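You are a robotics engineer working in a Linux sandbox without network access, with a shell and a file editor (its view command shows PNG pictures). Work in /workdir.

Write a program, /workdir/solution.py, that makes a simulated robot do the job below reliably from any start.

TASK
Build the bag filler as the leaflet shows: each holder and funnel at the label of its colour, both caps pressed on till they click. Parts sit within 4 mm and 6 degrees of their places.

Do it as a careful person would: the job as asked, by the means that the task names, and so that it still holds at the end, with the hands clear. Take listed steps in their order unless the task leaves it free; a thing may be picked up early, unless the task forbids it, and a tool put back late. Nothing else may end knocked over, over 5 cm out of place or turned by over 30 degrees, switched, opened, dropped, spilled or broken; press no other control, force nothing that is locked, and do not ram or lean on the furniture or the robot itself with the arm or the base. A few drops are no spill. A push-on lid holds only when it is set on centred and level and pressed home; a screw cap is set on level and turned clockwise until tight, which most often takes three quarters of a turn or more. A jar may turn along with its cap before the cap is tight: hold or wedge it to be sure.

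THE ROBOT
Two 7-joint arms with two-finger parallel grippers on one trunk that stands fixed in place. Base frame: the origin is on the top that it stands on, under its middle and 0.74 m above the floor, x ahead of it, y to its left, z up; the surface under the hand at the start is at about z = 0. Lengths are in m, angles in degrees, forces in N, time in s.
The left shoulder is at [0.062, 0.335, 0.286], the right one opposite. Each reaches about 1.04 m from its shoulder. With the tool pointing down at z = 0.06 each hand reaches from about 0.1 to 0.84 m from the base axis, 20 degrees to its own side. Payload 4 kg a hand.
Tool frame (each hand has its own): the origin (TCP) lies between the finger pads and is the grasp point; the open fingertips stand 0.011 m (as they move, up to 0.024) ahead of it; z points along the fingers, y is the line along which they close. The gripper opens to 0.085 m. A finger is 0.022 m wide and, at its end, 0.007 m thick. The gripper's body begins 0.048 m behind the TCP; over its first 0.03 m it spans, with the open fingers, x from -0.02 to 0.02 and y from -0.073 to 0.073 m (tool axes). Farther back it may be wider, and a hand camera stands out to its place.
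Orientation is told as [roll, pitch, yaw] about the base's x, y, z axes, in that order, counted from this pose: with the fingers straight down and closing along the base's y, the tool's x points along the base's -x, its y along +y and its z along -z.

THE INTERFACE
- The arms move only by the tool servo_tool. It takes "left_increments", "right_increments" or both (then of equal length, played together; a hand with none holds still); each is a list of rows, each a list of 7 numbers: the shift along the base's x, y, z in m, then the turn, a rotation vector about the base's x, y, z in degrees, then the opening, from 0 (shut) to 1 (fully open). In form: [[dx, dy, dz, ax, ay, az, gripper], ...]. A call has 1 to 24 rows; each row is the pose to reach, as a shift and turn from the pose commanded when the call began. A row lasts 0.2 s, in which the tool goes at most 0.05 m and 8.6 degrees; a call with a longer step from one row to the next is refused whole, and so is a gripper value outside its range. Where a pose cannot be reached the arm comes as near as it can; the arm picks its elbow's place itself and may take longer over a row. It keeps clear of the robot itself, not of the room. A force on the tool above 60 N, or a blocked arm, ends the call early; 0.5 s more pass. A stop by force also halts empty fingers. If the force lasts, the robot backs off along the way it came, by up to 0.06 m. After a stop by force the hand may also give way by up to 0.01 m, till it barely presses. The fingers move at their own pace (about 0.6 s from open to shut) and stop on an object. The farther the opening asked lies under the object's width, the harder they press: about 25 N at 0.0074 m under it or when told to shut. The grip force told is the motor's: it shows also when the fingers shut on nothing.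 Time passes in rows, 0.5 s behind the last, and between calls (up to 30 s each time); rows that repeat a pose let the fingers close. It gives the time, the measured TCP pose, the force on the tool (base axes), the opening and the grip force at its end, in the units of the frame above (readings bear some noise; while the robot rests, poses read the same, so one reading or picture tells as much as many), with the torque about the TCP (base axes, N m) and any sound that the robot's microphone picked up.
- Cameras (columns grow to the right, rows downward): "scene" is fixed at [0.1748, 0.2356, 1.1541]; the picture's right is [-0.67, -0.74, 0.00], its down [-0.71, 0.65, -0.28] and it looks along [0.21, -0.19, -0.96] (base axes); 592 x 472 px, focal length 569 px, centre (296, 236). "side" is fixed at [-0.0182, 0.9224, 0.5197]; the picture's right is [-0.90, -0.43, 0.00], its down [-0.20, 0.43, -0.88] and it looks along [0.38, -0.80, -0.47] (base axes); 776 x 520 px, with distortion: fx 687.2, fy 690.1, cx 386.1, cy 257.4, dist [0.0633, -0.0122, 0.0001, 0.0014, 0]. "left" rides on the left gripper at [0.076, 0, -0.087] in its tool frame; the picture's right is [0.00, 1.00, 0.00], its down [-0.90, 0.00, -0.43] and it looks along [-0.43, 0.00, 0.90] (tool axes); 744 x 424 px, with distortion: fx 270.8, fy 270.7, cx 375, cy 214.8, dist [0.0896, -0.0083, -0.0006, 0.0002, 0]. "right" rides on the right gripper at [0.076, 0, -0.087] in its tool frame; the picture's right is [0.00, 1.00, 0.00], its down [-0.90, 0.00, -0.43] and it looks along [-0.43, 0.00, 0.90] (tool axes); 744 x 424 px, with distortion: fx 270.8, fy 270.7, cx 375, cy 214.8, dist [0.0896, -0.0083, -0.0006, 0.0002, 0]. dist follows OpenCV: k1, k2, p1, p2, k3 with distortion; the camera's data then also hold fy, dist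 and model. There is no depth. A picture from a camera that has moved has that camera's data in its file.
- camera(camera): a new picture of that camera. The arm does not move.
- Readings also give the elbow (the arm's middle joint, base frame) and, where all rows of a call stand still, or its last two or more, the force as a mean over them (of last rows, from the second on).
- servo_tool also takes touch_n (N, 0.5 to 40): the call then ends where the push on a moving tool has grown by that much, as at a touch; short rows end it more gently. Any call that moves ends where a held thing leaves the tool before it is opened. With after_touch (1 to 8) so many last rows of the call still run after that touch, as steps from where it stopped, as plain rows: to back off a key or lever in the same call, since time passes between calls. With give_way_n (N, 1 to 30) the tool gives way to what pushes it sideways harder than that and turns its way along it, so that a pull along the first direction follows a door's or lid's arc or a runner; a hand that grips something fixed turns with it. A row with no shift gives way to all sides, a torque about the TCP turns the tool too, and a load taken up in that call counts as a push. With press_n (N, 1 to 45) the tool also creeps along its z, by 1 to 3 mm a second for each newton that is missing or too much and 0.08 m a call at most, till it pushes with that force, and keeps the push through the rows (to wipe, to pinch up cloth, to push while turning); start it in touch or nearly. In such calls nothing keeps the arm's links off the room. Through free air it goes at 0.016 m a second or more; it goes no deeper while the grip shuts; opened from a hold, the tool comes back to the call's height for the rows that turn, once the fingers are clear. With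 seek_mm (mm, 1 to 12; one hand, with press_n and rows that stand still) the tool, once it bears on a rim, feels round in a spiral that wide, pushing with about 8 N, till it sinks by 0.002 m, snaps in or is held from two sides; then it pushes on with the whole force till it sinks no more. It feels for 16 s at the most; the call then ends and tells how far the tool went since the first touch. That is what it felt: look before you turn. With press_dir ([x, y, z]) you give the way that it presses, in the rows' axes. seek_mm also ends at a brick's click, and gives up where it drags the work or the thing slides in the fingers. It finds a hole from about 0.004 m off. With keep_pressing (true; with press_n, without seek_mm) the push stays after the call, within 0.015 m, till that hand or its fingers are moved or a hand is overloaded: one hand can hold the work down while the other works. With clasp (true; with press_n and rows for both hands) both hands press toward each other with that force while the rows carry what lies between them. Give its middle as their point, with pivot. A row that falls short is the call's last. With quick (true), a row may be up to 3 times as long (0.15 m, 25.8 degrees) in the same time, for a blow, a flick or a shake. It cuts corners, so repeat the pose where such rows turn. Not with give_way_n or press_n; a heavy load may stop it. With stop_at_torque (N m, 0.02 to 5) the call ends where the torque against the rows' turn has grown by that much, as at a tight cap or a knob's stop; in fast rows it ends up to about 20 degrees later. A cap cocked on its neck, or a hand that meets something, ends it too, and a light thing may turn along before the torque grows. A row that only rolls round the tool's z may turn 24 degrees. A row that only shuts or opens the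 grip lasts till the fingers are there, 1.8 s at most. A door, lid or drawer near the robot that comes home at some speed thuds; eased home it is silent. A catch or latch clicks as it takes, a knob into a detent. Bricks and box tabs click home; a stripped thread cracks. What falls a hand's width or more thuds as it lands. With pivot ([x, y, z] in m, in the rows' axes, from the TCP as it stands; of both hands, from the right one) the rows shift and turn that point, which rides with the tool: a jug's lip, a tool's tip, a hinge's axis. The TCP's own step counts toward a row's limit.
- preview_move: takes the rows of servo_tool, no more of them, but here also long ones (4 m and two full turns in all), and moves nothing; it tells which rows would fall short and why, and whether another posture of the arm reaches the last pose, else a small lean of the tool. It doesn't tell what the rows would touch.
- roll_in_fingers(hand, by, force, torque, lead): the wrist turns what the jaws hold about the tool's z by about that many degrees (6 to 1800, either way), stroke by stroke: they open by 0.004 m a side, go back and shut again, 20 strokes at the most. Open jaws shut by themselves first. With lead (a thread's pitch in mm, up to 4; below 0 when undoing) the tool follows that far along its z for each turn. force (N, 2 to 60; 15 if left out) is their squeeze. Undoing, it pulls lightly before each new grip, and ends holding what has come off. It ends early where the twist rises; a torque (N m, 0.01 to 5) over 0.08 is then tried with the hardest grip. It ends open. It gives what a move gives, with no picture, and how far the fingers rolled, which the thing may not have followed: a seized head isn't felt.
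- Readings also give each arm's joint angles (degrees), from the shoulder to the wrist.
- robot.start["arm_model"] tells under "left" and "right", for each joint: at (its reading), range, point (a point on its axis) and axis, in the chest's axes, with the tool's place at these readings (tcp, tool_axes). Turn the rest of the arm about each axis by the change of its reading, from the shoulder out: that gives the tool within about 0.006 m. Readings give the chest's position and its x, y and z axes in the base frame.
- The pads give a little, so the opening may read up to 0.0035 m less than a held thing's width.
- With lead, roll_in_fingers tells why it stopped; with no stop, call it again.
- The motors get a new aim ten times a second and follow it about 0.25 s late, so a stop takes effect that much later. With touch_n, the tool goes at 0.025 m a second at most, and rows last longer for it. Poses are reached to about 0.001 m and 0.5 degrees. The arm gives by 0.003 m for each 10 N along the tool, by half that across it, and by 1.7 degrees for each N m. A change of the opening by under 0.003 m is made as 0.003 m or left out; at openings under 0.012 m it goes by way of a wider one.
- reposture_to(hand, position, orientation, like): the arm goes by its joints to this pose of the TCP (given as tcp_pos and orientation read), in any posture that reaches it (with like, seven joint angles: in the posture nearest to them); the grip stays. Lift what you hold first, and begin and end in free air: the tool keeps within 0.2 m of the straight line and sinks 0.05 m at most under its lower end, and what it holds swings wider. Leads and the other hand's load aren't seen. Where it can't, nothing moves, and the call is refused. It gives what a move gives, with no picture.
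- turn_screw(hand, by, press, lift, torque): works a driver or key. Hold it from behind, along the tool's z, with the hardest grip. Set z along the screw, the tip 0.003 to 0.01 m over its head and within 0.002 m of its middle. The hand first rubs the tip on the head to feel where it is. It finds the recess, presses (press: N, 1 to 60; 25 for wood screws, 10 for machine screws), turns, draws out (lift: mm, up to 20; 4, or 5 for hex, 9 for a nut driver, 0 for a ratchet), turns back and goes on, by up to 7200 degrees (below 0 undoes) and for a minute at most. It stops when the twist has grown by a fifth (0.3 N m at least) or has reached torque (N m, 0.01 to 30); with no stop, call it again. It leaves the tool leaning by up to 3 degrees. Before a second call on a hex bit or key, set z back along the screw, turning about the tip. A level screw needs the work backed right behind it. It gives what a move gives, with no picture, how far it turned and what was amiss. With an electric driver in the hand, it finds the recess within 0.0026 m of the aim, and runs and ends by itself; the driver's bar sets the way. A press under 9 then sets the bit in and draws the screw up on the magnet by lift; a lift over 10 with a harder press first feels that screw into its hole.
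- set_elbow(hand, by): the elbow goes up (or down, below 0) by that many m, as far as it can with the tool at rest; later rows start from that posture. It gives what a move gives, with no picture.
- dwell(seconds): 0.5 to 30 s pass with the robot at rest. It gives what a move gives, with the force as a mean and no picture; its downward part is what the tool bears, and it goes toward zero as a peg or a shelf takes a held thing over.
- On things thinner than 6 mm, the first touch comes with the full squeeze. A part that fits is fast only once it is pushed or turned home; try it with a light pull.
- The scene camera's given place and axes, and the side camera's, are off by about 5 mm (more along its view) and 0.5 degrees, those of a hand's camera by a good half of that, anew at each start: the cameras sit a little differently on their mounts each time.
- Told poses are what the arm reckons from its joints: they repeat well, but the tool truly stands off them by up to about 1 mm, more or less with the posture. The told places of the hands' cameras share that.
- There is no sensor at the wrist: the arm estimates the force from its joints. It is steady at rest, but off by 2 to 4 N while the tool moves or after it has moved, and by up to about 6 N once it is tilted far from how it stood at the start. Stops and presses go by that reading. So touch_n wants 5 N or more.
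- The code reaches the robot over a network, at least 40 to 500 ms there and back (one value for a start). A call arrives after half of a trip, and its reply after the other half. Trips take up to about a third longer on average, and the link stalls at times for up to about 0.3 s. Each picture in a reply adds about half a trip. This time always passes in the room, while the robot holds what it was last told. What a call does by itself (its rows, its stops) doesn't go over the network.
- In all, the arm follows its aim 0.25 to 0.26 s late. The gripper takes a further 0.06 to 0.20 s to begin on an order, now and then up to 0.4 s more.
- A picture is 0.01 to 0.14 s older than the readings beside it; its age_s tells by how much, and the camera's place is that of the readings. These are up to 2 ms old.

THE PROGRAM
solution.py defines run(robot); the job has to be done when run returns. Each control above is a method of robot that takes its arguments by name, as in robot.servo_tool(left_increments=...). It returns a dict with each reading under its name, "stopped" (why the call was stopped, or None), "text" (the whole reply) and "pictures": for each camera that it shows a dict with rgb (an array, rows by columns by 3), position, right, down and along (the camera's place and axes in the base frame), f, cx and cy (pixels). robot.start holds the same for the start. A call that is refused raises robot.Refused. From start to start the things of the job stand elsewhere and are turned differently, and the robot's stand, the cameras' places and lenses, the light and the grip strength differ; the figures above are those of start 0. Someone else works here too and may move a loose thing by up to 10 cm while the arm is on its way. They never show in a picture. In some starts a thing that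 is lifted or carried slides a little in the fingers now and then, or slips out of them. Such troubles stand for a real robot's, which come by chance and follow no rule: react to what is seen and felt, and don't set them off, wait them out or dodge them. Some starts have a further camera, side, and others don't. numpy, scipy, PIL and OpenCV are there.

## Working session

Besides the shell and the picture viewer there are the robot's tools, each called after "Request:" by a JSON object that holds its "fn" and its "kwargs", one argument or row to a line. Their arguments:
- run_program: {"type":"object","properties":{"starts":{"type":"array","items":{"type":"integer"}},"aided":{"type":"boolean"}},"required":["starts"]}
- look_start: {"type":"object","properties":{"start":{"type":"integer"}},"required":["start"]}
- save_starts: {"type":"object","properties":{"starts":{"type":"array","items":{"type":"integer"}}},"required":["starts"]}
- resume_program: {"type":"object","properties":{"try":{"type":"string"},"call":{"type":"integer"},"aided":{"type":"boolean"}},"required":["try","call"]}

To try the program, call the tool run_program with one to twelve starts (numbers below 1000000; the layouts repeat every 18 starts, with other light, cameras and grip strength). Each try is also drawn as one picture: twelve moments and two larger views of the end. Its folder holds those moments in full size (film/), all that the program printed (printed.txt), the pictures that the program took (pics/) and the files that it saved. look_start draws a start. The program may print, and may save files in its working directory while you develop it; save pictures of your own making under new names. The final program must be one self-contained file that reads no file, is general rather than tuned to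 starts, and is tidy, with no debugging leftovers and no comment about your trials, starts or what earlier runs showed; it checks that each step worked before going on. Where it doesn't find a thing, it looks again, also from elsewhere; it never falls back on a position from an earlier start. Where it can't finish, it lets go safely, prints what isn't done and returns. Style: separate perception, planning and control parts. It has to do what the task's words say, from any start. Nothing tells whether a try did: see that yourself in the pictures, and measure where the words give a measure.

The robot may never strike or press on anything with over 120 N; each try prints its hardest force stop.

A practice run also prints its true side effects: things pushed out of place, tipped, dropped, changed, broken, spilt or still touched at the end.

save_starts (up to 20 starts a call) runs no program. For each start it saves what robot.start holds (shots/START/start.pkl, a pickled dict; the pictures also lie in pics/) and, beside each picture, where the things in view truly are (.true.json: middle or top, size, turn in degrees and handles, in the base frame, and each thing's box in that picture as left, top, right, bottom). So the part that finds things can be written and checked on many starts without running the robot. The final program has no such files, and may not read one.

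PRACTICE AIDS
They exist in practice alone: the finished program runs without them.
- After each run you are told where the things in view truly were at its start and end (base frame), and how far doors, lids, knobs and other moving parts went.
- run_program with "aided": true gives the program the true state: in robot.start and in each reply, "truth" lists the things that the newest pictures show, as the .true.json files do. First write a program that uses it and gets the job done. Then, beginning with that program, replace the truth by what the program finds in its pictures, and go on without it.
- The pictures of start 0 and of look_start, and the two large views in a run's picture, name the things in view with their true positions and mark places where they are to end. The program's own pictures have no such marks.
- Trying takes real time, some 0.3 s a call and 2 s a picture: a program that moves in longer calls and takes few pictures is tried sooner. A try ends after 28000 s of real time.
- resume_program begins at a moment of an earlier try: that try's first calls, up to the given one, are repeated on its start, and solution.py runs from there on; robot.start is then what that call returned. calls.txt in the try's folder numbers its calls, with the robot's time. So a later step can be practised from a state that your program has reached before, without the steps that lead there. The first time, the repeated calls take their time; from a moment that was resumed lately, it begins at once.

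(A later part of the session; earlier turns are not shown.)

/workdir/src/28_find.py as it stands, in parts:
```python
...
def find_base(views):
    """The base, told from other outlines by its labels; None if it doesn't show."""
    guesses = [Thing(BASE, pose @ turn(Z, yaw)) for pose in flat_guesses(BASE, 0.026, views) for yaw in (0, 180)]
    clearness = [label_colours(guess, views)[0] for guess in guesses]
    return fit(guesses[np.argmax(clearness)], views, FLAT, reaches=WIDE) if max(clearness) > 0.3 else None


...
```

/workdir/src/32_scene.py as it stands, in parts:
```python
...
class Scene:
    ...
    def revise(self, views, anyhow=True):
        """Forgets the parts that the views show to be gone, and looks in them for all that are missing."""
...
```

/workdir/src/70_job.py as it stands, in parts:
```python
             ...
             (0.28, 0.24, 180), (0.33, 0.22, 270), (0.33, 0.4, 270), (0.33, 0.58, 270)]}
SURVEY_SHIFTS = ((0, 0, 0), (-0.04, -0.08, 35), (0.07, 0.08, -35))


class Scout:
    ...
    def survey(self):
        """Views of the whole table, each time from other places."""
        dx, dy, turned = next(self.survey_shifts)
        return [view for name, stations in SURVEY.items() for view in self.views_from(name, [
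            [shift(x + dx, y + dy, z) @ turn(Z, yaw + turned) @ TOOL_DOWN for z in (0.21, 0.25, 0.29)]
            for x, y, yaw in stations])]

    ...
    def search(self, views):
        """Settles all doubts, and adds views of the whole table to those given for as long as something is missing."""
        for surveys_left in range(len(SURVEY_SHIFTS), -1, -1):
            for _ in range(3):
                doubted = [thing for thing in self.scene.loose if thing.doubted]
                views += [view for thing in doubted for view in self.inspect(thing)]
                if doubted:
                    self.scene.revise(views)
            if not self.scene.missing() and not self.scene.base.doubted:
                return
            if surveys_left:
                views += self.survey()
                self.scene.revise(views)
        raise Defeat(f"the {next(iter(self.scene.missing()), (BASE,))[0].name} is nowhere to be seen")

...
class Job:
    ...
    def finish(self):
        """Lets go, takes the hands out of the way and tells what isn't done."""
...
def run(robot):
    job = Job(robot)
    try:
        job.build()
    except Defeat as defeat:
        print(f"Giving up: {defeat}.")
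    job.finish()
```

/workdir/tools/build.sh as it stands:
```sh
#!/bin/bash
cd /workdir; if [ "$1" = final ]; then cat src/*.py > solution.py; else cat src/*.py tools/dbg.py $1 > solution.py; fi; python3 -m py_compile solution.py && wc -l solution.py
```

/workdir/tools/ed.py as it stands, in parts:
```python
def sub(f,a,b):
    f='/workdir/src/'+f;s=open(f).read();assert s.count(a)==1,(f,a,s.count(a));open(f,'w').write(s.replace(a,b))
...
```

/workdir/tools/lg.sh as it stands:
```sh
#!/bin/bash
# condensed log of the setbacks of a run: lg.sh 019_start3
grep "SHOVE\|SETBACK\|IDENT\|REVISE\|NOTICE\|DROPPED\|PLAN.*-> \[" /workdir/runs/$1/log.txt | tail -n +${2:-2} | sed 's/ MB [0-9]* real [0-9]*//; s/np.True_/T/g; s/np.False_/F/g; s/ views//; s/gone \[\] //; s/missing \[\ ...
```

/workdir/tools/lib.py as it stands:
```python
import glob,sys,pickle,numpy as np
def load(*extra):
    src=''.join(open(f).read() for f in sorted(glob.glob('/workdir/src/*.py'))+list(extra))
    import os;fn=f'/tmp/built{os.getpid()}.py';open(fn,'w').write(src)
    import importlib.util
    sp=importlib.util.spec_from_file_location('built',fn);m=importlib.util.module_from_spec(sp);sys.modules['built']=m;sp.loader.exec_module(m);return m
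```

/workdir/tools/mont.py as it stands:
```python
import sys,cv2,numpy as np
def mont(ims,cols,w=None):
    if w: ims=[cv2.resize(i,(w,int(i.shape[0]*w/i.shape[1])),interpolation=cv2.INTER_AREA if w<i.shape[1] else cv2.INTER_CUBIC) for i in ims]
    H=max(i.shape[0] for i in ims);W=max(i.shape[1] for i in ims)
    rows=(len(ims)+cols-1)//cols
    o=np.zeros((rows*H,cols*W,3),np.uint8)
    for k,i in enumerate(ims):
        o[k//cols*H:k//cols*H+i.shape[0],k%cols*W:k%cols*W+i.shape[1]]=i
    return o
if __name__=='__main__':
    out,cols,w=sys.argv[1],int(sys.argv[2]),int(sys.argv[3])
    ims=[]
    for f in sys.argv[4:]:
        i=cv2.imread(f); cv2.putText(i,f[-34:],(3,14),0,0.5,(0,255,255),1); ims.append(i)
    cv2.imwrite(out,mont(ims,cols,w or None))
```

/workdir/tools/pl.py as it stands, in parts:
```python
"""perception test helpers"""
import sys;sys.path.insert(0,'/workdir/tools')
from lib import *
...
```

```bash
cd /workdir; cat > /tmp/e.py <<'EOF'
import sys; sys.path.insert(0,'/workdir/tools')
from ed import *
sub('28_find.py',"if max(clearness) > 0.3 else None","if max(clearness, default=0) > 0.3 else None")
sub('70_job.py',"""    except Defeat as defeat:
        print(f"Giving up: {defeat}.")
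    job.finish()""","""    except Defeat as defeat:
        print(f"Giving up: {defeat}.")
    except (robot.Refused, ArithmeticError, LookupError, ValueError, cv2.error) as error:
        print(f"Giving up after an error: {error!r}.")
    job.finish()""")
sub('70_job.py',"""            if surveys_left:
                views += self.survey()
                self.scene.revise(views)""","""            if surveys_left:
                views[:] = views[-MOST_OLD_VIEWS:] + self.survey()
                self.scene.revise(views)""")
sub('70_job.py',"""SURVEY_SHIFTS = ((0, 0, 0), (-0.04, -0.08, 35), (0.07, 0.08, -35))
""","""SURVEY_SHIFTS = ((0, 0, 0), (-0.04, -0.08, 35), (0.07, 0.08, -35))
MOST_OLD_VIEWS = 40
""")
EOF
python3 /tmp/e.py; cat src/40_kin.py; ls runs/019_start8; cat runs/019_start9/printed.txt | head -20
```

```text
# ======================================================================================================
# Planning: the arm's kinematics and its room
# ======================================================================================================

HANDS = ("left", "right")
TOOL_DOWN = np.diag([-1.0, 1.0, -1.0, 1.0])
CAMERA_MOUNT = frame(Y, unit(np.array([-0.903, 0, -0.429])), unit(np.array([-0.429, 0, 0.903])), (0.076, 0, -0.087))
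FULL_OPENING = 0.085
UPPER_ARM, FOREARM, WRIST_TO_TCP = 0.4208, 0.3143, 0.3095
JOINT_LOW = np.array([-172, -123, -125, 10, -172, 5, -172])
JOINT_HIGH = np.array([172, 123, 125, 144, 172, 115, 172])
JOINT_RESERVE = np.array([6, 4, 6, 1.5, 6, 4, 6])
STEEPEST_SLOPE, DEEPEST_GRAZE = 2.0, -0.015
SWIVELS = (-75, -55, -40, -25, 0, 25, 40, 55, 75)


def fingertip_lead(opening):
    """How far the fingertips stand ahead of the TCP: the fingers swing on links as they close."""
    return np.sqrt(0.0575 ** 2 - (opening / 2 - 0.0057) ** 2) - 0.0328


def finger_spheres(opening):
    """The pads of both fingers as rows of x, y, z and radius in the tool frame."""
    tip, inner = fingertip_lead(opening), opening / 2
    return np.array([(x, side * (inner + radius), tip - back, radius)
                     for side in (-1, 1)
                     for back, radius in ((0.003, 0.0037), (0.011, 0.0045), (0.02, 0.0055), (0.031, 0.007))
                     for x in (radius - 0.0115, 0, 0.0115 - radius)])


def finger_corners(opening):
    return np.array([(x, side * (opening / 2 + out), fingertip_lead(opening), 0)
                     for side in (-1, 1) for out in (0, 0.007) for x in (-0.011, 0.011)])


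def hand_spheres(opening):
    """The gripper behind its pads, with the wrist and the cameras."""
    tip, inner = fingertip_lead(opening), opening / 2
    knuckle = 0.063 - 0.012 * (1 - opening / FULL_OPENING)
    links = [(inner + 0.009, tip - 0.045, 0.012), (inner + 0.022, tip - 0.052, 0.011),
             ((inner + 0.022 + knuckle) / 2, tip - 0.073, 0.012), (knuckle, tip - 0.094, 0.013),
             (inner / 2 + 0.011, tip / 2 - 0.063, 0.013), (0.035, -0.085, 0.018)]
    rows = [(x, side * y, z, radius) for y, z, radius in links for side in (-1, 1) for x in (-0.007, 0.007)]
    rows += [(0, 0, -0.087, 0.024), (0, 0, -0.11, 0.043), (0, 0, -0.145, 0.048), (0, 0, -0.185, 0.048),
             (0, 0, -0.225, 0.046), (0, 0, -0.265, 0.046),
             (0.082, 0, -0.098, 0.023), (0.052, 0, -0.112, 0.015), (-0.038, 0, -0.103, 0.022),
             (0.057, -0.027, -0.158, 0.026), (0.057, 0, -0.158, 0.026), (0.057, 0.027, -0.158, 0.026)]
    return np.array(rows)


def gripper_spheres(opening):
    return np.vstack([finger_spheres(opening), hand_spheres(opening)])


def spheres_at(poses, spheres):
    """The spheres' middles for each of the poses."""
    return spheres[:, :3] @ poses[:, :3, :3].transpose(0, 2, 1) + poses[:, None, :3, 3]


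def sphere_gaps(solids, poses, spheres):
    """For each pose, the least gap between the spheres and the solids."""
    return (distance_to(solids, spheres_at(np.asarray(poses), spheres)) - spheres[:, 3]).min(1)


class Kinematics:
    """One arm. Postures are rows of seven joint angles, as the robot reads them."""

    LINK_RADII = np.array([0.052, 0.052, 0.052, 0.055, 0.055, 0.05, 0.046, 0.045, 0.045, 0.045])

    def __init__(self, hand):
        side = 1 if hand == "left" else -1
        self.shoulder = np.array([0.06, 0.33 * side, 0.2859])
        self.signs = np.array([-side, 1, side, 1, side, 1, side])
        self.offsets = [self.shoulder, 0 * X, 0.0118 * side * Y, UPPER_ARM * Z, -0.0128 * side * Y,
                        FOREARM * Z, -0.0003 * side * Y]
        self.column = cylinder(0.05, (0, 0.33), *self.shoulder[:2])

    def chain(self, postures):
        """Tool poses, and a point on and the direction of each joint's axis."""
        angles = np.radians(np.atleast_2d(postures) * self.signs)
        count = len(angles)
        axes, place = np.tile(np.eye(3), (count, 1, 1)), np.zeros((count, 3))
        points, directions = np.zeros((2, count, 7, 3))
        for joint, offset in enumerate(self.offsets):
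            about, first, second = (1, 2, 0) if joint % 2 else (2, 0, 1)
            place = place + axes @ offset
            points[:, joint], directions[:, joint] = place, axes[:, :, about] * self.signs[joint]
            cos, sin = np.cos(angles[:, joint, None]), np.sin(angles[:, joint, None])
            a, b = axes[:, :, first].copy(), axes[:, :, second].copy()
            axes[:, :, first], axes[:, :, second] = cos * a + sin * b, cos * b - sin * a
        tools = np.tile(np.eye(4), (count, 1, 1))
        tools[:, :3, :3] = axes * [-1, -1, 1]
        tools[:, :3, 3] = place + WRIST_TO_TCP * axes[:, :, 2]
        return tools, points, directions

    def tool(self, posture):
        return self.chain(posture)[0][0]

    def links(self, postures):
        """Tool poses, and the middles of the spheres that cover the arm from the shoulder to the wrist."""
        tools, points, directions = self.chain(postures)
        shoulder, elbow, wrist = points[:, 1], points[:, 3], points[:, 5]
        spheres = [shoulder + share * (elbow - shoulder) for share in (0.25, 0.5, 0.75)]
        spheres += [elbow + side * directions[:, 3] for side in (-0.022, 0.022)]
        spheres += [elbow + share * (wrist - elbow) for share in (0.25, 0.5, 0.75)]
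        spheres += [wrist + side * directions[:, 5] for side in (-0.015, 0.015)]
        return tools, np.stack(spheres, 1)

    def follow(self, postures, goal, steps=6):
        """Where the arm ends when it takes the tool straight to the goal with the least joint motion."""
        postures = np.array(np.atleast_2d(postures), float)
        for left in list(range(steps, 0, -1)) + [1, 1, 1]:
            tools, points, directions = self.chain(postures)
            miss = np.hstack([goal[..., :3, 3] - tools[:, :3, 3], Rotation.from_matrix(
                goal[..., :3, :3] @ tools[:, :3, :3].transpose(0, 2, 1)).as_rotvec()])
            jacobian = np.concatenate([np.cross(directions, tools[:, None, :3, 3] - points), directions], 2)
            weights = np.linalg.solve(jacobian.transpose(0, 2, 1) @ jacobian + 1e-5 * np.eye(6), miss[..., None])
            postures += np.degrees(np.clip(jacobian @ weights / left, -0.5, 0.5))[..., 0]
        return postures, (np.linalg.norm(miss, axis=1) < 0.001) & in_range(postures)

    def track(self, posture, poses):
        """The postures in which the arm takes the tool through closely spaced poses, as far as it gets."""
        postures = []
        for pose in poses:
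            posture, good = self.follow(posture, pose, steps=1)
            if not good[0]:
                break
            postures.append(posture[0])
        return np.reshape(postures, (-1, 7))

    def postures(self, goal, swivels=SWIVELS):
        """Postures within the joints' ranges that put the tool at the goal, for some swivels of the elbow."""
        to_wrist = goal[:3, 3] - WRIST_TO_TCP * goal[:3, 2] - self.shoulder
        span = np.linalg.norm(to_wrist)
        if not 0.23 < span < 0.735:
            return np.zeros((0, 7))
        bend = np.arccos((span ** 2 - UPPER_ARM ** 2 - FOREARM ** 2) / (2 * UPPER_ARM * FOREARM))
        along = (span ** 2 + UPPER_ARM ** 2 - FOREARM ** 2) / (2 * span)
        aside = unit(np.cross(Z, to_wrist))
        above = np.cross(to_wrist / span, aside)
        guesses = []
        for swivel in np.radians(swivels):
            elbow = along * to_wrist / span + np.sqrt(UPPER_ARM ** 2 - along ** 2) * (
                np.cos(swivel) * above + np.sin(swivel) * aside)
            upper, fore = unit(elbow), unit(to_wrist - elbow)
            hinge = unit(np.cross(upper, fore))
            shoulder = np.column_stack([np.cross(hinge, upper), hinge, upper])
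            wrist = np.array([np.cross(hinge, fore), hinge, fore]) @ goal[:3, :3] * [-1, -1, 1]
            guesses += [np.r_[self._ball_angles(shoulder, flip), bend, self._ball_angles(wrist, 1)] for flip in (1, -1)]
        postures, good = self.follow(np.degrees(guesses) * self.signs, goal, steps=1)
        return postures[good & in_range(postures, JOINT_RESERVE)]

    def aimed(self, postures, directions):
        """The postures with their wrists bent so that the tool points along the directions."""
        straight = self.chain(postures * [1, 1, 1, 1, 0, 0, 0])[0][:, :3, :3] * [-1, -1, 1]
        x, y, z = np.einsum("nij,ni->jn", straight, unit(directions))
        wrists = np.degrees(np.column_stack([np.arctan2(y, x), np.arccos(np.clip(z, -1, 1))])) * self.signs[4:6]
        return np.hstack([postures[:, :4], wrists, postures[:, 6:]])

    @staticmethod
    def _ball_angles(axes, flip):
        return (np.arctan2(flip * axes[1, 2], flip * axes[0, 2]), flip * np.arccos(np.clip(axes[2, 2], -1, 1)),
                np.arctan2(flip * axes[2, 1], -flip * axes[2, 0]))

    def solids(self, posture):
        """The whole arm as an obstacle."""
        tools, middles = self.links(posture)
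        hand = gripper_spheres(FULL_OPENING)
        hand = hand[(hand[:, 3] > 0.02) | (hand[:, 0] == 0)]
        balls = list(zip(middles[0], self.LINK_RADII + 0.015)) + list(zip(carry(tools[0], hand[:, :3]), hand[:, 3] + 0.02))
        return [self.column] + [Solid(shift(*middle), (radius,) * 3, radius) for middle, radius in balls]


class Space:
    """What one arm, with the spheres that ride on its tool, has to keep clear of."""

    LINK_GAP, LEAST_LINK_GAP = 0.022, 0.006

    def __init__(self, arm, solids, riders, gap=0.018):
        self.arm, self.solids, self.riders, self.gap = arm, solids, riders, gap

    def link_gaps(self, postures):
        return (distance_to(self.solids, self.arm.links(postures)[1]) - self.arm.LINK_RADII).min(1)

    def rider_gaps(self, postures):
        """For each posture, the gap of each sphere that rides on the tool, also to the arm's own shoulder."""
        tools, middles = self.arm.links(postures)
        points = spheres_at(tools, self.riders)
        gaps = distance_to([*self.solids, self.arm.column], points, 0.08)
        for sphere in range(3):
            gaps = np.minimum(gaps, np.linalg.norm(points - middles[:, sphere, None], axis=2) - 0.06)
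        return gaps - self.riders[:, 3]

    def judge(self, postures):
        """Which postures of a run are free, and which will do: near a tight end, the run may be about as tight."""
        gone = 0.0003 * np.r_[0, np.cumsum(np.abs(np.diff(postures, axis=0)).max(1))][:, None]
        free, after_start, before_end = np.ones((3, len(postures)), bool)
        for gaps, wanted in ((self.link_gaps(postures)[:, None], self.LINK_GAP), (self.rider_gaps(postures), self.gap)):
            free &= gaps.min(1) > wanted
            for good, each in ((after_start, gaps[0] + gone - 0.002), (before_end, gaps[-1] + gone[-1] - gone - 0.002)):
                good &= (gaps > np.clip(each.min(1, keepdims=True), np.minimum(each, 0.004), wanted)).all(1)
        return free, after_start, before_end

    def clear_along(self, postures):
        _, after_start, before_end = self.judge(postures)
        return (after_start | before_end).all()

    def passable(self, start, end):
        return all(self.clear_along(joint_line(start, end, spacing)) for spacing in (10.0, 2.0))

    def lead_on(self, postures, onward, gap, reserve=1.0):
        """Which of the postures let the tool go on through the onward poses, with that gap and so many degrees to spare."""
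        good = self.link_gaps(postures) > gap
        for pose in onward:
            postures, reached = self.arm.follow(postures, pose)
            good &= reached & in_range(postures, reserve) & (self.link_gaps(postures) > gap)
        return good

    def postures(self, goal, onward=()):
        postures = self.arm.postures(goal)
        return postures[self.lead_on(postures, onward, self.LINK_GAP)] if len(postures) else postures

    def route(self, start, goal, onward=(), seed=0):
        """Closely spaced postures from start to a goal pose or a goal posture; None if none are found."""
        if np.ndim(goal) == 1:
            ends = np.array([goal], float)
        elif sphere_gaps(self.solids, [goal], self.riders)[0] < DEEPEST_GRAZE:
            return None
        else:
            line = pose_line(self.arm.tool(start), goal, 0.015, 3.0)
            run = self.arm.track(start, line)
            if len(run) == len(line) and self.lead_on(run[-1:], onward, self.LINK_GAP * 0.7)[0] \
                    and self.clear_along(np.vstack([start, run])):
                return run
            ends = self.postures(goal, onward)
        corners = len(ends) and self._search(start, ends, np.random.default_rng(seed))
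        return np.vstack([joint_line(a, b, 3.0)[1:] for a, b in itertools.pairwise(corners)]) if corners else None

    def _search(self, start, ends, chance, rounds=500):
        """The corners of a free path, found by growing paths from the start and from the ends till they meet."""
        nearest = ends[np.argmin(joint_travel(ends, start))]
        if self.passable(start, nearest):
            return [start, nearest]
        trees, found = ([[start]], [[end] for end in ends]), []
        for _ in range(rounds):
            own, other = sorted(trees, key=lambda tree: len(tree) * chance.uniform())
            first = self._grow(own, self._sample(*(tree[chance.integers(len(tree))][-1] for tree in (own, other)), chance))
            second = first and self._grow(other, first[-1])
            if second and np.allclose(first[-1], second[-1]):
                found.append(self._shortened((first + second[-2::-1])[::1 if own is trees[0] else -1], chance))
            if len(found) == 3:
                break
        return min(found, key=lambda path: joint_travel(np.array(path[1:]), path[:-1]).sum(), default=None)

    def _grow(self, tree, target):
        """Adds to the tree the path that ends nearest to the target, led on towards it for as long as that is free."""
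        path = tree[np.argmin(joint_travel(np.array([path[-1] for path in tree]), target))]
        line = joint_line(path[-1], target, 3.0)
        free, good, _ = self.judge(line)
        reached = np.flatnonzero(free & np.logical_and.accumulate(good))
        if len(reached) and reached[-1] >= min(3, len(line) - 1):
            tree.append([*path, line[reached[-1]]])
            return tree[-1]
        return None

    def _sample(self, near, far, chance, count=12):
        """A posture on the way from near to far or beside it, its tool much where theirs are; a free one if it can be."""
        share = chance.uniform() ** 2
        goal = nudged(self.arm.tool(near), share * step_between(self.arm.tool(near), self.arm.tool(far)))
        goals = np.array([nudged(goal, step) for step in chance.normal((0, 0, 0.03, 0, 0, 0), (0.06, 0.06, 0.04, 0.2, 0.2, 0.2), (count, 6))])
        postures = self.arm.follow(near + share * (far - near) + chance.normal(0, 30, (count, 7)), goals, steps=1)[0]
        postures = np.clip(postures, JOINT_LOW + 2 * JOINT_RESERVE, JOINT_HIGH - 2 * JOINT_RESERVE)
        return postures[np.argmax(self._free(postures))]

    def _free(self, postures):
        return self.judge(postures)[0]

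    def _shortened(self, corners, chance, cuts=20):
        """The path with free short cuts taken between chance points on it."""
        for _ in range(cuts if len(corners) > 2 else 0):
            first, last = np.sort(chance.choice(len(corners) - 1, 2, replace=False))
            start, end = (corners[index] + share * (corners[index + 1] - corners[index])
                          for index, share in zip((first, last), chance.uniform(size=2)))
            if self._free([start, end]).all() and self.passable(start, end):
                corners = [*corners[:first + 1], start, end, *corners[last + 1:]]
        for index in range(len(corners) - 2, 0, -1):
            if self.passable(corners[index - 1], corners[index + 1]):
                del corners[index]
        return corners

    def lowered(self, start, route):
        """The route with the tool kept as low as there is room for, so that a load has not far to fall."""
        postures = route = np.vstack([start, route])
        tools, rooms, free = self.arm.chain(route)[0], np.zeros(len(route)), np.ones(len(route), bool)
        free[[0, -1]] = False
        for depth in np.arange(0.008, 0.3, 0.008):
            postures, reached = self.arm.follow(postures, shift(z=-depth) @ tools, steps=1)
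            free &= reached & self._free(postures)
            rooms[free] = depth - 0.004
        gone = np.r_[0, np.cumsum(np.linalg.norm(np.diff(tools[:, :3, 3], axis=0), axis=1))]
        drops = (rooms + STEEPEST_SLOPE * np.abs(gone - gone[:, None])).min(1)
        for share in (1, 0.8, 0.5):
            postures, reached = self.arm.follow(route, np.array([shift(z=-share * drop) for drop in drops]) @ tools)
            run = np.vstack([joint_line(a, b, 3.0)[1:] for a, b in itertools.pairwise(postures)])
            if reached.all() and self.clear_along(np.vstack([start, run])):
                return run
        return route[1:]

    def safe_drift(self, posture, route):
        """How many of the route's tool poses the arm can run through while it picks its elbow itself."""
        run = self.arm.track(posture, self.arm.chain(route)[0])
        if not len(run):
            return 0
        planned = route[:len(run)]
        floor = np.minimum(self.link_gaps(planned) - 0.004, 2 * self.LEAST_LINK_GAP)
        good = (self.link_gaps(run) > floor) & (np.abs(run - planned).max(1) < 32)
        good &= self.rider_gaps((run + planned) / 2).min(1) > np.minimum(self.rider_gaps(planned).min(1), self.gap) - 0.008
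        return len(run) if good.all() else int(np.argmin(good))


def in_range(postures, reserve=0):
    return ((postures > JOINT_LOW + reserve) & (postures < JOINT_HIGH - reserve)).all(-1)


def joint_travel(a, b):
    return np.linalg.norm((a - b) * [1, 1, 1, 1, 0.7, 0.7, 0.5], axis=-1)


def joint_line(start, end, spacing):
    return np.linspace(start, end, int(np.abs(end - start).max() / spacing) + 2)


def pose_line(start, end, metres, degrees):
    """Poses after start, up to end, in equal steps no longer than given."""
    step = step_between(start, end)
    count = int(max(np.linalg.norm(step[:3]) / metres, np.degrees(np.linalg.norm(step[3:])) / degrees)) + 1
    return [nudged(start, step * (index + 1) / count) for index in range(count)]

calls.txt
film
film.png
log.txt
pics
printed.txt
solution.py
views.pkl
Setback: the holder has slipped out of the right hand.
Setback: the holder has slipped out of the left hand.
Setback: the holder has slipped out of the right hand.
Setback: the holder has slipped out of the right hand.
Setback: the upright has slipped out of the left hand.
Setback: the upright is not as it was seen before.
Setback: the upright is not as it was seen before.
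Setback: the upright is not as it was seen before.
Setback: the upright is not as it was seen before.
Setback: the upright is not as it was seen before.
Setback: the upright is not as it was seen before.
Setback: the upright is not as it was seen before.
Setback: the upright is not as it was seen before.
Setback: the upright is not as it was seen before.
Setback: the upright has slipped out of the left hand.
Setback: the cap has slipped out of the left hand.
Setback: the cap has slipped out of the left hand.
Setback: the funnel has slipped out of the right hand.
Setback: the stopper has slipped out of the left hand.
Setback: the stopper has slipped out of the left hand.
```

```bash
cd /workdir; tools/build.sh
```

```text
2681 solution.py
```

Request:
{"fn": "run_program", "kwargs": {
  "starts": [34,30,31,18,19,20],
  "aided": true
}}

```text
start 34: the program ran to its end; ended at 1060 s after 472 calls; force stops 0; side effects: none; picture: runs/020_start34/film.png
truly, at the start (base frame, m): filler base middle [0.357, 0.148, 0.013], turned -121.0 degrees; upright middle [0.402, 0.579, 0.078], turned -91.0 degrees; upright middle [0.401, 0.504, 0.078], turned -91.0 degrees; funnel deck middle [0.329, 0.4, 0.021], turned -1.0 degrees; red bag holder middle [0.258, -0.274, 0.034], turned -92.0 degrees; red funnel middle [0.357, -0.208, 0.05], turned 89.0 degrees; stopper middle [0.182, -0.321, 0.047], turned 63.0 degrees; yellow bag holder middle [0.247, -0.082, 0.034], turned -93.0 degrees; yellow funnel middle [0.437, -0.303, 0.05], turned 58.0 degrees; stopper middle [0.28, -0.188, 0.047], turned -135.0 degrees; green bag holder middle [0.208, -0.152, 0.034], turned 83.0 degrees; green funnel middle [0.426, -0.102, 0.05], turned -88.0 degrees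; stopper middle [0.36, -0.11, 0.047], turned 34.0 degrees; locking cap middle [0.259, 0.614, 0.018], turned 76.0 degrees; locking cap middle [0.325, 0.462, 0.018], turned -167.0 degrees; filler leaflet middle [0.62, 0.15, 0.133], turned -90.0 degrees
truly, at the end (base frame, m): filler base middle [0.357, 0.148, 0.013], turned -121.0 degrees; upright middle [0.285, 0.03, 0.076], turned -121.0 degrees; upright middle [0.428, 0.266, 0.076], turned -121.0 degrees; funnel deck middle [0.357, 0.147, 0.129], turned -121.0 degrees; red bag holder middle [0.398, 0.216, 0.044], turned 59.0 degrees; red funnel middle [0.399, 0.216, 0.132], turned 133.0 degrees; stopper middle [0.398, 0.215, 0.16], turned -29.0 degrees; yellow bag holder middle [0.357, 0.147, 0.044], turned -121.0 degrees; yellow funnel middle [0.357, 0.148, 0.132], turned 117.0 degrees; stopper middle [0.357, 0.148, 0.16], turned -106.0 degrees; green bag holder middle [0.316, 0.079, 0.044], turned 59.0 degrees; green funnel middle [0.316, 0.079, 0.132], turned -59.0 degrees; stopper middle [0.316, 0.08, 0.16], turned 48.0 degrees; locking cap middle [0.285, 0.03, 0.145], turned -30.0 degrees; locking cap middle [0.428, 0.266, 0.144], turned 153.0 degrees; filler frame board middle [0.33, 0.485, 0.011], turned -91.0 degrees
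The bag filler is built.
calls 472 views 99 cpu 188 real 852 MB 320

start 30: the program ran to its end; ended at 1114 s after 528 calls; force stops 0; side effects: none; picture: runs/020_start30/film.png
truly, at the start (base frame, m): filler base middle [0.297, 0.142, 0.013], turned 123.0 degrees; upright middle [0.412, 0.586, 0.078], turned -89.0 degrees; upright middle [0.414, 0.511, 0.078], turned -89.0 degrees; funnel deck middle [0.346, 0.405, 0.021], turned 1.0 degrees; red bag holder middle [0.25, -0.235, 0.034], turned 23.0 degrees; red funnel middle [0.471, -0.193, 0.05], turned -157.0 degrees; stopper middle [0.384, -0.074, 0.047], turned 176.0 degrees; yellow bag holder middle [0.269, -0.078, 0.034], turned 156.0 degrees; yellow funnel middle [0.466, -0.289, 0.05], turned -23.0 degrees; stopper middle [0.304, -0.295, 0.047], turned 79.0 degrees; green bag holder middle [0.227, -0.165, 0.034], turned -144.0 degrees; green funnel middle [0.445, -0.092, 0.05], turned -90.0 degrees; stopper middle [0.379, -0.291, 0.047], turned -49.0 degrees; locking cap middle [0.266, 0.614, 0.018], turned 84.0 degrees; locking cap middle [0.167, 0.49, 0.011], turned 102.0 degrees; filler leaflet middle [0.62, 0.15, 0.133], turned -90.0 degrees
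truly, at the end (base frame, m): filler base middle [0.297, 0.142, 0.013], turned 123.0 degrees; upright middle [0.372, 0.026, 0.076], turned -58.0 degrees; upright middle [0.223, 0.258, 0.076], turned -57.0 degrees; funnel deck middle [0.298, 0.142, 0.129], turned -57.0 degrees; red bag holder middle [0.341, 0.074, 0.044], turned 123.0 degrees; red funnel middle [0.341, 0.075, 0.132], turned -168.0 degrees; stopper middle [0.341, 0.075, 0.16], turned 179.0 degrees; yellow bag holder middle [0.297, 0.142, 0.044], turned 123.0 degrees; yellow funnel middle [0.298, 0.142, 0.132], turned 40.0 degrees; stopper middle [0.298, 0.142, 0.16], turned 126.0 degrees; green bag holder middle [0.254, 0.209, 0.044], turned -58.0 degrees; green funnel middle [0.255, 0.209, 0.132], turned -72.0 degrees; stopper middle [0.255, 0.209, 0.16], turned 13.0 degrees; locking cap middle [0.223, 0.258, 0.144], turned 10.0 degrees; locking cap middle [0.372, 0.026, 0.144], turned -126.0 degrees; filler frame board middle [0.344, 0.49, 0.011], turned -89.0 degrees
Setback: the funnel can't be reached with the fingers.
The bag filler is built.
calls 528 views 123 cpu 211 real 882 MB 318

start 31: the program ran to its end; ended at 1559 s after 588 calls; force stops 0; side effects: none; picture: runs/020_start31/film.png
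truly, at the start (base frame, m): filler base middle [0.285, 0.113, 0.013], turned 178.0 degrees; upright middle [0.361, 0.539, 0.078], turned -91.0 degrees; upright middle [0.359, 0.464, 0.078], turned -91.0 degrees; funnel deck middle [0.287, 0.36, 0.021], turned -1.0 degrees; red bag holder middle [0.157, -0.382, 0.032], turned 144.0 degrees; red funnel middle [0.484, -0.224, 0.023], turned 149.0 degrees; stopper middle [0.28, -0.176, 0.047], turned -33.0 degrees; yellow bag holder middle [0.156, -0.13, 0.034], turned 148.0 degrees; yellow funnel middle [0.35, -0.332, 0.05], turned 155.0 degrees; stopper middle [0.256, -0.267, 0.047], turned 94.0 degrees; green bag holder middle [0.134, -0.254, 0.034], turned 18.0 degrees; green funnel middle [0.376, -0.145, 0.05], turned -89.0 degrees; stopper middle [0.226, -0.345, 0.047], turned -25.0 degrees; locking cap middle [0.132, 0.56, 0.018], turned 113.0 degrees; locking cap middle [0.188, 0.419, 0.018], turned 179.0 degrees; filler leaflet middle [0.57, 0.1, 0.133], turned -90.0 degrees
truly, at the end (base frame, m): filler base middle [0.285, 0.113, 0.013], turned 178.0 degrees; upright middle [0.147, 0.118, 0.076], turned 178.0 degrees; upright middle [0.423, 0.107, 0.076], turned 178.0 degrees; funnel deck middle [0.285, 0.112, 0.129], turned -2.0 degrees; red bag holder middle [0.364, 0.109, 0.044], turned -2.0 degrees; red funnel middle [0.484, -0.224, 0.023], turned 149.0 degrees; stopper middle [0.28, -0.176, 0.047], turned -33.0 degrees; yellow bag holder middle [0.285, 0.113, 0.044], turned 178.0 degrees; yellow funnel middle [0.35, -0.332, 0.05], turned 155.0 degrees; stopper middle [0.256, -0.267, 0.047], turned 94.0 degrees; green bag holder middle [0.205, 0.117, 0.044], turned -2.0 degrees; green funnel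 middle [0.376, -0.145, 0.05], turned -89.0 degrees; stopper middle [0.401, -0.493, 0.039], turned -55.0 degrees; locking cap middle [0.147, 0.118, 0.144], turned -25.0 degrees; locking cap middle [0.188, 0.419, 0.018], turned 179.0 degrees; filler frame board middle [0.289, 0.445, 0.011], turned -91.0 degrees
Setback: no way was found to bring the first cap to its place.
Setback: no way was found to bring the first cap to its place.
Setback: no way was found to bring the first cap to its place.
Setback: no way was found to bring the first cap to its place.
Setback: no way was found to bring the first cap to its place.
Setback: no way was found to bring the first cap to its place.
Setback: no way was found to bring the first cap to its place.
Setback: no way was found to bring the first cap to its place.
Setback: no way was found to bring the first cap to its place.
Setback: no way was found to bring the first cap to its place.
Setback: no way was found to bring the first cap to its place.
Setback: no way was found to bring the first cap to its place.
Giving up: there have been too many setbacks in a row.
Not in place: first cap, red funnel, yellow funnel, green funnel, stopper of the red funnel, stopper of the yellow funnel, stopper of the green funnel.
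calls 588 views 108 cpu 367 real 1166 MB 436

start 18: the program ran to its end; ended at 1412 s after 568 calls; force stops 0; side effects: none; picture: runs/020_start18/film.png
truly, at the start (base frame, m): filler base middle [0.311, 0.022, 0.013], turned -154.0 degrees; upright middle [0.429, 0.523, 0.078], turned -87.0 degrees; upright middle [0.433, 0.448, 0.078], turned -87.0 degrees; funnel deck middle [0.369, 0.339, 0.021], turned 3.0 degrees; red bag holder middle [0.178, -0.361, 0.032], turned 162.0 degrees; red funnel middle [0.445, -0.28, 0.05], turned -90.0 degrees; stopper middle [0.371, -0.22, 0.047], turned 149.0 degrees; yellow bag holder middle [0.268, -0.153, 0.034], turned 94.0 degrees; yellow funnel middle [0.474, -0.411, 0.05], turned -32.0 degrees; stopper middle [0.377, -0.401, 0.047], turned 105.0 degrees; green bag holder middle [0.177, -0.281, 0.032], turned -143.0 degrees; green funnel middle [0.46, -0.147, 0.05], turned -177.0 degrees; stopper middle [0.292, -0.382, 0.047], turned 25.0 degrees; locking cap middle [0.181, 0.417, 0.01], turned -152.0 degrees; locking cap middle [0.325, 0.446, 0.018], turned 8.0 degrees; filler leaflet middle [0.62, 0.05, 0.133], turned -90.0 degrees
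truly, at the end (base frame, m): filler base middle [0.311, 0.022, 0.013], turned -154.0 degrees; upright middle [0.187, -0.038, 0.076], turned -154.0 degrees; upright middle [0.436, 0.081, 0.076], turned -154.0 degrees; funnel deck middle [0.311, 0.022, 0.129], turned 26.0 degrees; red bag holder middle [0.383, 0.057, 0.044], turned 25.0 degrees; red funnel middle [0.383, 0.057, 0.132], turned -40.0 degrees; stopper middle [0.239, -0.012, 0.16], turned 145.0 degrees; yellow bag holder middle [0.311, 0.022, 0.044], turned 26.0 degrees; yellow funnel middle [0.311, 0.023, 0.132], turned 39.0 degrees; stopper middle [0.383, 0.058, 0.16], turned 176.0 degrees; green bag holder middle [0.239, -0.013, 0.044], turned -155.0 degrees; green funnel middle [0.239, -0.012, 0.132], turned 160.0 degrees; stopper middle [0.312, 0.023, 0.16], turned 96.0 degrees; locking cap middle [0.187, -0.038, 0.145], turned 155.0 degrees; locking cap middle [0.436, 0.081, 0.144], turned -55.0 degrees; funnel board middle [0.35, -0.28, 0.012], turned -90.0 degrees
Setback: the cap has slipped out of the left hand.
The bag filler is built.
calls 568 views 120 cpu 196 real 975 MB 320

start 19: the program ran to its end; ended at 1196 s after 497 calls; force stops 0; side effects: none; picture: runs/020_start19/film.png
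truly, at the start (base frame, m): filler base middle [0.284, 0.156, 0.013], turned 34.0 degrees; upright middle [0.385, 0.581, 0.078], turned -84.0 degrees; upright middle [0.394, 0.506, 0.078], turned -84.0 degrees; funnel deck middle [0.336, 0.394, 0.021], turned 6.0 degrees; red bag holder middle [0.193, -0.261, 0.034], turned -113.0 degrees; red funnel middle [0.432, -0.172, 0.05], turned -90.0 degrees; stopper middle [0.415, -0.237, 0.047], turned -36.0 degrees; yellow bag holder middle [0.263, -0.046, 0.034], turned 25.0 degrees; yellow funnel middle [0.321, -0.305, 0.05], turned 42.0 degrees; stopper middle [0.491, -0.322, 0.039], turned -127.0 degrees; green bag holder middle [0.218, -0.157, 0.034], turned -47.0 degrees; green funnel middle [0.438, -0.044, 0.05], turned 126.0 degrees; stopper middle [0.496, -0.122, 0.047], turned -148.0 degrees; locking cap middle [0.224, 0.598, 0.018], turned -47.0 degrees; locking cap middle [0.191, 0.516, 0.018], turned 112.0 degrees; funnel board middle [0.337, -0.172, 0.012], turned -90.0 degrees
truly, at the end (base frame, m): filler base middle [0.284, 0.156, 0.013], turned 34.0 degrees; upright middle [0.17, 0.078, 0.076], turned -146.0 degrees; upright middle [0.399, 0.233, 0.076], turned -146.0 degrees; funnel deck middle [0.284, 0.156, 0.129], turned 34.0 degrees; red bag holder middle [0.219, 0.112, 0.044], turned 34.0 degrees; red funnel middle [0.218, 0.11, 0.132], turned -85.0 degrees; stopper middle [0.218, 0.111, 0.16], turned 13.0 degrees; yellow bag holder middle [0.284, 0.156, 0.044], turned 34.0 degrees; yellow funnel middle [0.284, 0.156, 0.132], turned 109.0 degrees; stopper middle [0.351, 0.201, 0.16], turned -62.0 degrees; green bag holder middle [0.351, 0.201, 0.044], turned 34.0 degrees; green funnel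 middle [0.351, 0.201, 0.132], turned 145.0 degrees; stopper middle [0.285, 0.155, 0.16], turned -144.0 degrees; locking cap middle [0.17, 0.078, 0.144], turned -178.0 degrees; locking cap middle [0.399, 0.233, 0.144], turned 63.0 degrees; filler frame board middle [0.326, 0.479, 0.011], turned -84.0 degrees
Setback: the holder has slipped out of the left hand.
Setback: the cap isn't between the fingers.
The bag filler is built.
calls 497 views 118 cpu 196 real 916 MB 350

start 20: the program ran to its end; ended at 1607 s after 739 calls; force stops 0; side effects: none; picture: runs/020_start20/film.png
truly, at the start (base frame, m): filler base middle [0.309, 0.108, 0.013], turned -95.0 degrees; upright middle [0.37, 0.525, 0.078], turned -90.0 degrees; upright middle [0.37, 0.45, 0.078], turned -90.0 degrees; funnel deck middle [0.3, 0.345, 0.021], turned 0.0 degrees; red bag holder middle [0.227, -0.323, 0.034], turned 171.0 degrees; red funnel middle [0.395, -0.23, 0.05], turned -90.0 degrees; stopper middle [0.231, -0.108, 0.047], turned -157.0 degrees; yellow bag holder middle [0.153, -0.125, 0.034], turned -45.0 degrees; yellow funnel middle [0.42, -0.347, 0.05], turned 96.0 degrees; stopper middle [0.529, -0.209, 0.013], turned 126.0 degrees; green bag holder middle [0.172, -0.247, 0.034], turned -161.0 degrees; green funnel middle [0.395, -0.142, 0.05], turned -90.0 degrees; stopper middle [0.308, -0.305, 0.047], turned 157.0 degrees; locking cap middle [0.189, 0.576, 0.013], turned 84.0 degrees; locking cap middle [0.32, 0.491, 0.018], turned 97.0 degrees; filler leaflet middle [0.57, 0.1, 0.133], turned -90.0 degrees
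truly, at the end (base frame, m): filler base middle [0.309, 0.108, 0.013], turned -95.0 degrees; upright middle [0.297, -0.03, 0.076], turned -95.0 degrees; upright middle [0.321, 0.245, 0.076], turned -95.0 degrees; funnel deck middle [0.309, 0.108, 0.129], turned -95.0 degrees; red bag holder middle [0.316, 0.187, 0.044], turned -95.0 degrees; red funnel middle [0.316, 0.188, 0.132], turned -35.0 degrees; stopper middle [0.303, 0.029, 0.16], turned -132.0 degrees; yellow bag holder middle [0.308, 0.107, 0.044], turned -95.0 degrees; yellow funnel middle [0.309, 0.108, 0.132], turned 151.0 degrees; stopper middle [0.316, 0.187, 0.16], turned 142.0 degrees; green bag holder middle [0.302, 0.028, 0.044], turned 85.0 degrees; green funnel middle [0.303, 0.029, 0.132], turned -65.0 degrees; stopper middle [0.309, 0.109, 0.16], turned -148.0 degrees; locking cap middle [0.297, -0.03, 0.144], turned -57.0 degrees; locking cap middle [0.321, 0.245, 0.144], turned 49.0 degrees; filler frame board middle [0.3, 0.43, 0.011], turned -90.0 degrees
Setback: something near the deck seems to have been moved.
Setback: something near the deck seems to have been moved.
The bag filler is built.
calls 739 views 138 cpu 267 real 1153 MB 358
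```

```bash
cd /workdir; grep "PLAN\|SETBACK\|NOTICE" runs/020_start31/log.txt | cut -c1-170 | head -24; tools/lg.sh 020_start20; tools/lg.sh 020_start19; tools/lg.sh 020_start30; cat tools/vl.py; cat tools/pl.py | head -40
```

```text
PLAN call 208 yellow holder [ 0.158 -0.128  0.034] -> yellow holder left grip 0 tilts 0/0 cpu 0 MB 436 real 635
PLAN call 235 green holder [ 0.136 -0.254  0.034] -> green holder left grip 0 tilts 15/15 cpu 0 MB 436 real 669
PLAN call 256 white stopper [ 0.229 -0.346  0.047] -> [ 0.404 -0.496  0.039] right grip 0 tilts 15/15 cpu 7 MB 436 real 702
PLAN call 286 red holder [ 0.159 -0.383  0.031] -> red holder right grip 3 tilts 35/45 cpu 1 MB 436 real 741
PLAN call 317 brown upright [0.358 0.464 0.078] -> first upright left grip 0 tilts 0/0 cpu 0 MB 436 real 785
PLAN call 349 brown upright [0.361 0.539 0.078] -> second upright left grip 0 tilts 0/0 cpu 0 MB 436 real 823
PLAN call 377  deck [0.287 0.361 0.021] -> deck left grip 8 tilts 0/0 cpu 1 MB 436 real 858
PLAN call 418 black cap [0.131 0.559 0.018] -> second cap left grip 0 tilts 0/0 cpu 0 MB 436 real 905
SETBACK no way was found to bring the first cap to its place
SETBACK no way was found to bring the first cap to its place
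SETBACK no way was found to bring the first cap to its place
SETBACK no way was found to bring the first cap to its place
SETBACK no way was found to bring the first cap to its place
SETBACK no way was found to bring the first cap to its place
SETBACK no way was found to bring the first cap to its place
SETBACK no way was found to bring the first cap to its place
SETBACK no way was found to bring the first cap to its place
SETBACK no way was found to bring the first cap to its place
SETBACK no way was found to bring the first cap to its place
SETBACK no way was found to bring the first cap to its place
IDENT funnel True 4 [ 0.394 -0.23   0.05 ] sup 0.75 err[-0.5, 0.5, -0.2] tilt 0.0/0 cpu 2
IDENT cap True 4 [0.189 0.576 0.013] sup 0.79 err[-0.1, 0.4, 0.4] tilt 25.4/25 cpu 3
NOTICE [('holder', [0.316, 0.187, 0.044], 'err[-0.0, -0.1, 0.3] tilt 0.2/0 dyaw 0.1')]
SETBACK something near the deck seems to have been moved
NOTICE [('holder', [0.316, 0.187, 0.044], 'err[-0.0, -0.1, 0.3] tilt 0.2/0 dyaw 0.1')]
SETBACK something near the deck seems to have been moved
NOTICE [('upright', [0.297, -0.029, 0.077], 'err[0.2, 0.6, 0.6] tilt 0.1/0 dyaw -0.0')]
IDENT stopper True 4 [ 0.529 -0.208  0.013] sup 0.77 err[-0.3, 0.8, 0.4] tilt 96.9/97 cpu 2
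PLAN call 607 white stopper [ 0.529 -0.208  0.013] -> [ 0.42  -0.448  0.013] right grip 1 tilts 8/9 cpu 10
IDENT stopper True 4 [ 0.423 -0.447  0.013] sup 0.78 err[-0.8, 0.7, 0.2] tilt 96.6/97 cpu 2
NOTICE [('stopper', [0.303, 0.028, 0.161], 'err[-0.5, -0.5, 0.5] tilt 0.1/0')]
IDENT stopper True 4 [ 0.491 -0.322  0.039] sup 0.68 err[0.1, 0.1, 0.0] tilt 0.0/0 cpu 2
SETBACK the holder has slipped out of the left hand
REVISE 3 cpu 3 new [('holder', [0.266, -0.085, 0.034], 0.68, 'err[1.0, -0.6, 0.0] tilt 0.0/0 dyaw 0.4', False)] 
SETBACK the cap isn't between the fingers
IDENT cap False 4 [0.191 0.517 0.018] sup 0.00 err[-7.4, 70.6, 0.3] tilt 4.3/0 cpu 2
REVISE 4 cpu 3 new [('cap', [0.197, 0.446, 0.018], 0.73, 'err[-0.6, 0.4, -0.5] tilt 0.0/0', False)] 
NOTICE [('upright', [0.17, 0.079, 0.076], 'err[-0.2, 1.2, 0.3] tilt 0.1/0 dyaw 0.2')]
IDENT cap True 4 [0.167 0.49  0.012] sup 0.80 err[-0.1, 0.1, 0.8] tilt 87.1/86 cpu 2
NOTICE [('upright', [0.224, 0.258, 0.076], 'err[1.5, 0.7, -0.5] tilt 0.0/0 dyaw 0.7')]
PLAN call 254 black cap [0.167 0.49  0.012] -> [0.228 0.672 0.012] left grip 1 tilts 19/17 cpu 6
IDENT cap True 4 [0.226 0.671 0.012] sup 0.75 err[-0.1, 1.3, 0.9] tilt 85.9/86 cpu 4
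SETBACK the funnel can't be reached with the fingers
IDENT funnel True 4 [ 0.46  -0.219  0.05 ] sup 0.63 err[-0.0, 0.5, -0.2] tilt 0.0/0 cpu 19
NOTICE [('upright', [0.224, 0.258, 0.076], 'err[1.5, -0.3, -0.5] tilt 0.0/0 dyaw -0.3')]
from pl import *
KK={k.name:k for k in vars(M).values() if isinstance(k,M.Kind)}
def vload(run):
    return pickle.load(open(glob.glob(f'/workdir/runs/{run}/views.pkl')[0],'rb'))
def mk(e):
    v=M.View({**e['pic'],'rgb':cv2.imdecode(e['pic']['rgb'],1)},e['mount'],e['w']);v.e=e
    v.things=[M.Thing(KK[n],p.copy(),c) for n,p,c in e['things']];v.held=e['load'] and M.Thing(KK[e['load'][0]],e['load'][1].copy(),e['load'][2]);return v
def show(ims,cols,w=None,name='a'):
    import os
    if os.path.exists(f'/workdir/view/{name}.png'): os.remove(f'/workdir/view/{name}.png')
    cv2.imwrite(f'/workdir/view/{name}.png',mont([i for i in ims if i is not None],cols,w))
def scene_of(E,i=-1):
    V=[mk(e) for e in E[:18]];room=M.read_room(V);T=mk(E[i]).things
    s=M.Scene.__new__(M.Scene);s.room=room;s.base=T[0];s.steps=M.leaflet_steps(M.label_colours(s.base,V)[1]);s.slots=[x for st in s.steps for x in st]
    s.fixtures=T[1:4];s.loose=[];s.seated={};s.alarms=M.Counter()
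    for t in T[4:]:
        sl=[x for x in s.slots if s.is_in(t,x) and x not in s.seated]
        if sl: s.seated[sl[0]]=t
        else: s.loose.append(t)
    return s
"""perception test helpers"""
import sys;sys.path.insert(0,'/workdir/tools')
from lib import *
import cv2,time,glob
from mont import mont
M=load()
KN={'filler base':'BASE','funnel deck':'DECK','locking cap':'CAP','upright':'UPRIGHT','stopper':'STOPPER','funnel board':'FUNNEL_BOARD','filler frame board':'FRAME_BOARD','filler leaflet':'LEAFLET'}
def kind_of(t): return getattr(M,KN.get(t['name']) or t['name'].split()[-1].upper())
def views_of(path):
    L=pickle.load(open(path,'rb'));mounts={h:np.eye(4) for h in M.HANDS};V=[]
    for e in L:
        if e['hand'] not in mounts: continue
        v=M.View(e['pic'],mounts[e['hand']],e['w'][e['hand']]);v.tag=e['tag'];v.hand=e['hand'];v.truth=e['truth'];V.append(v)
    return V,mounts
def all_truth(V):
    a={}
    for v in V:
        for t in v.truth or []: a[t['name'],tuple(t['centre'])]=t
    return list(a.values())
def tthing(t):
    k=kind_of(t);c=t['name'].split()[0]
    return M.Thing(k,M.shift(*t['centre'][:2],t['foot_top_z'][0])@M.turn(M.Z,t['yaw'])@k.shape.resting(k.tips[0]),c if c in M.COLOURS else '')
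def draw(v,things,scale=4,pad=12,others=(),gamma=0.7,full=False):
    S=[M.Sighting(v,t,[o for o in list(things)+list(others) if o is not t]) for t in things];S=[s for s in S if len(s)]
    if not S and not full: return None
    if full: lo=np.zeros(2,int);hi=np.array([744,424])
    else: px=np.vstack([s.in_picture()[0] for s in S]);lo=np.maximum(px.min(0)-pad,0).astype(int);hi=(px.max(0)+pad).astype(int)
    im=v.rgb[lo[1]:hi[1],lo[0]:hi[0],::-1]
    if scale>20: scale=min(8,scale/max(im.shape[:2]))
    im=cv2.resize(im,None,fx=scale,fy=scale,interpolation=cv2.INTER_CUBIC);im=(255*(im/255)**gamma).astype('uint8')
    for s in S:
        for p,a,r in zip(s.in_picture()[0],s.agreement(),s.rim):
            q=(p-lo+0.5)*scale-0.5;cv2.circle(im,(int(round(q[0])),int(round(q[1]))),1 if r and scale>1.5 else 0,(255,0,255) if a<0.4 else (255,255,0),-1)
    return im
```

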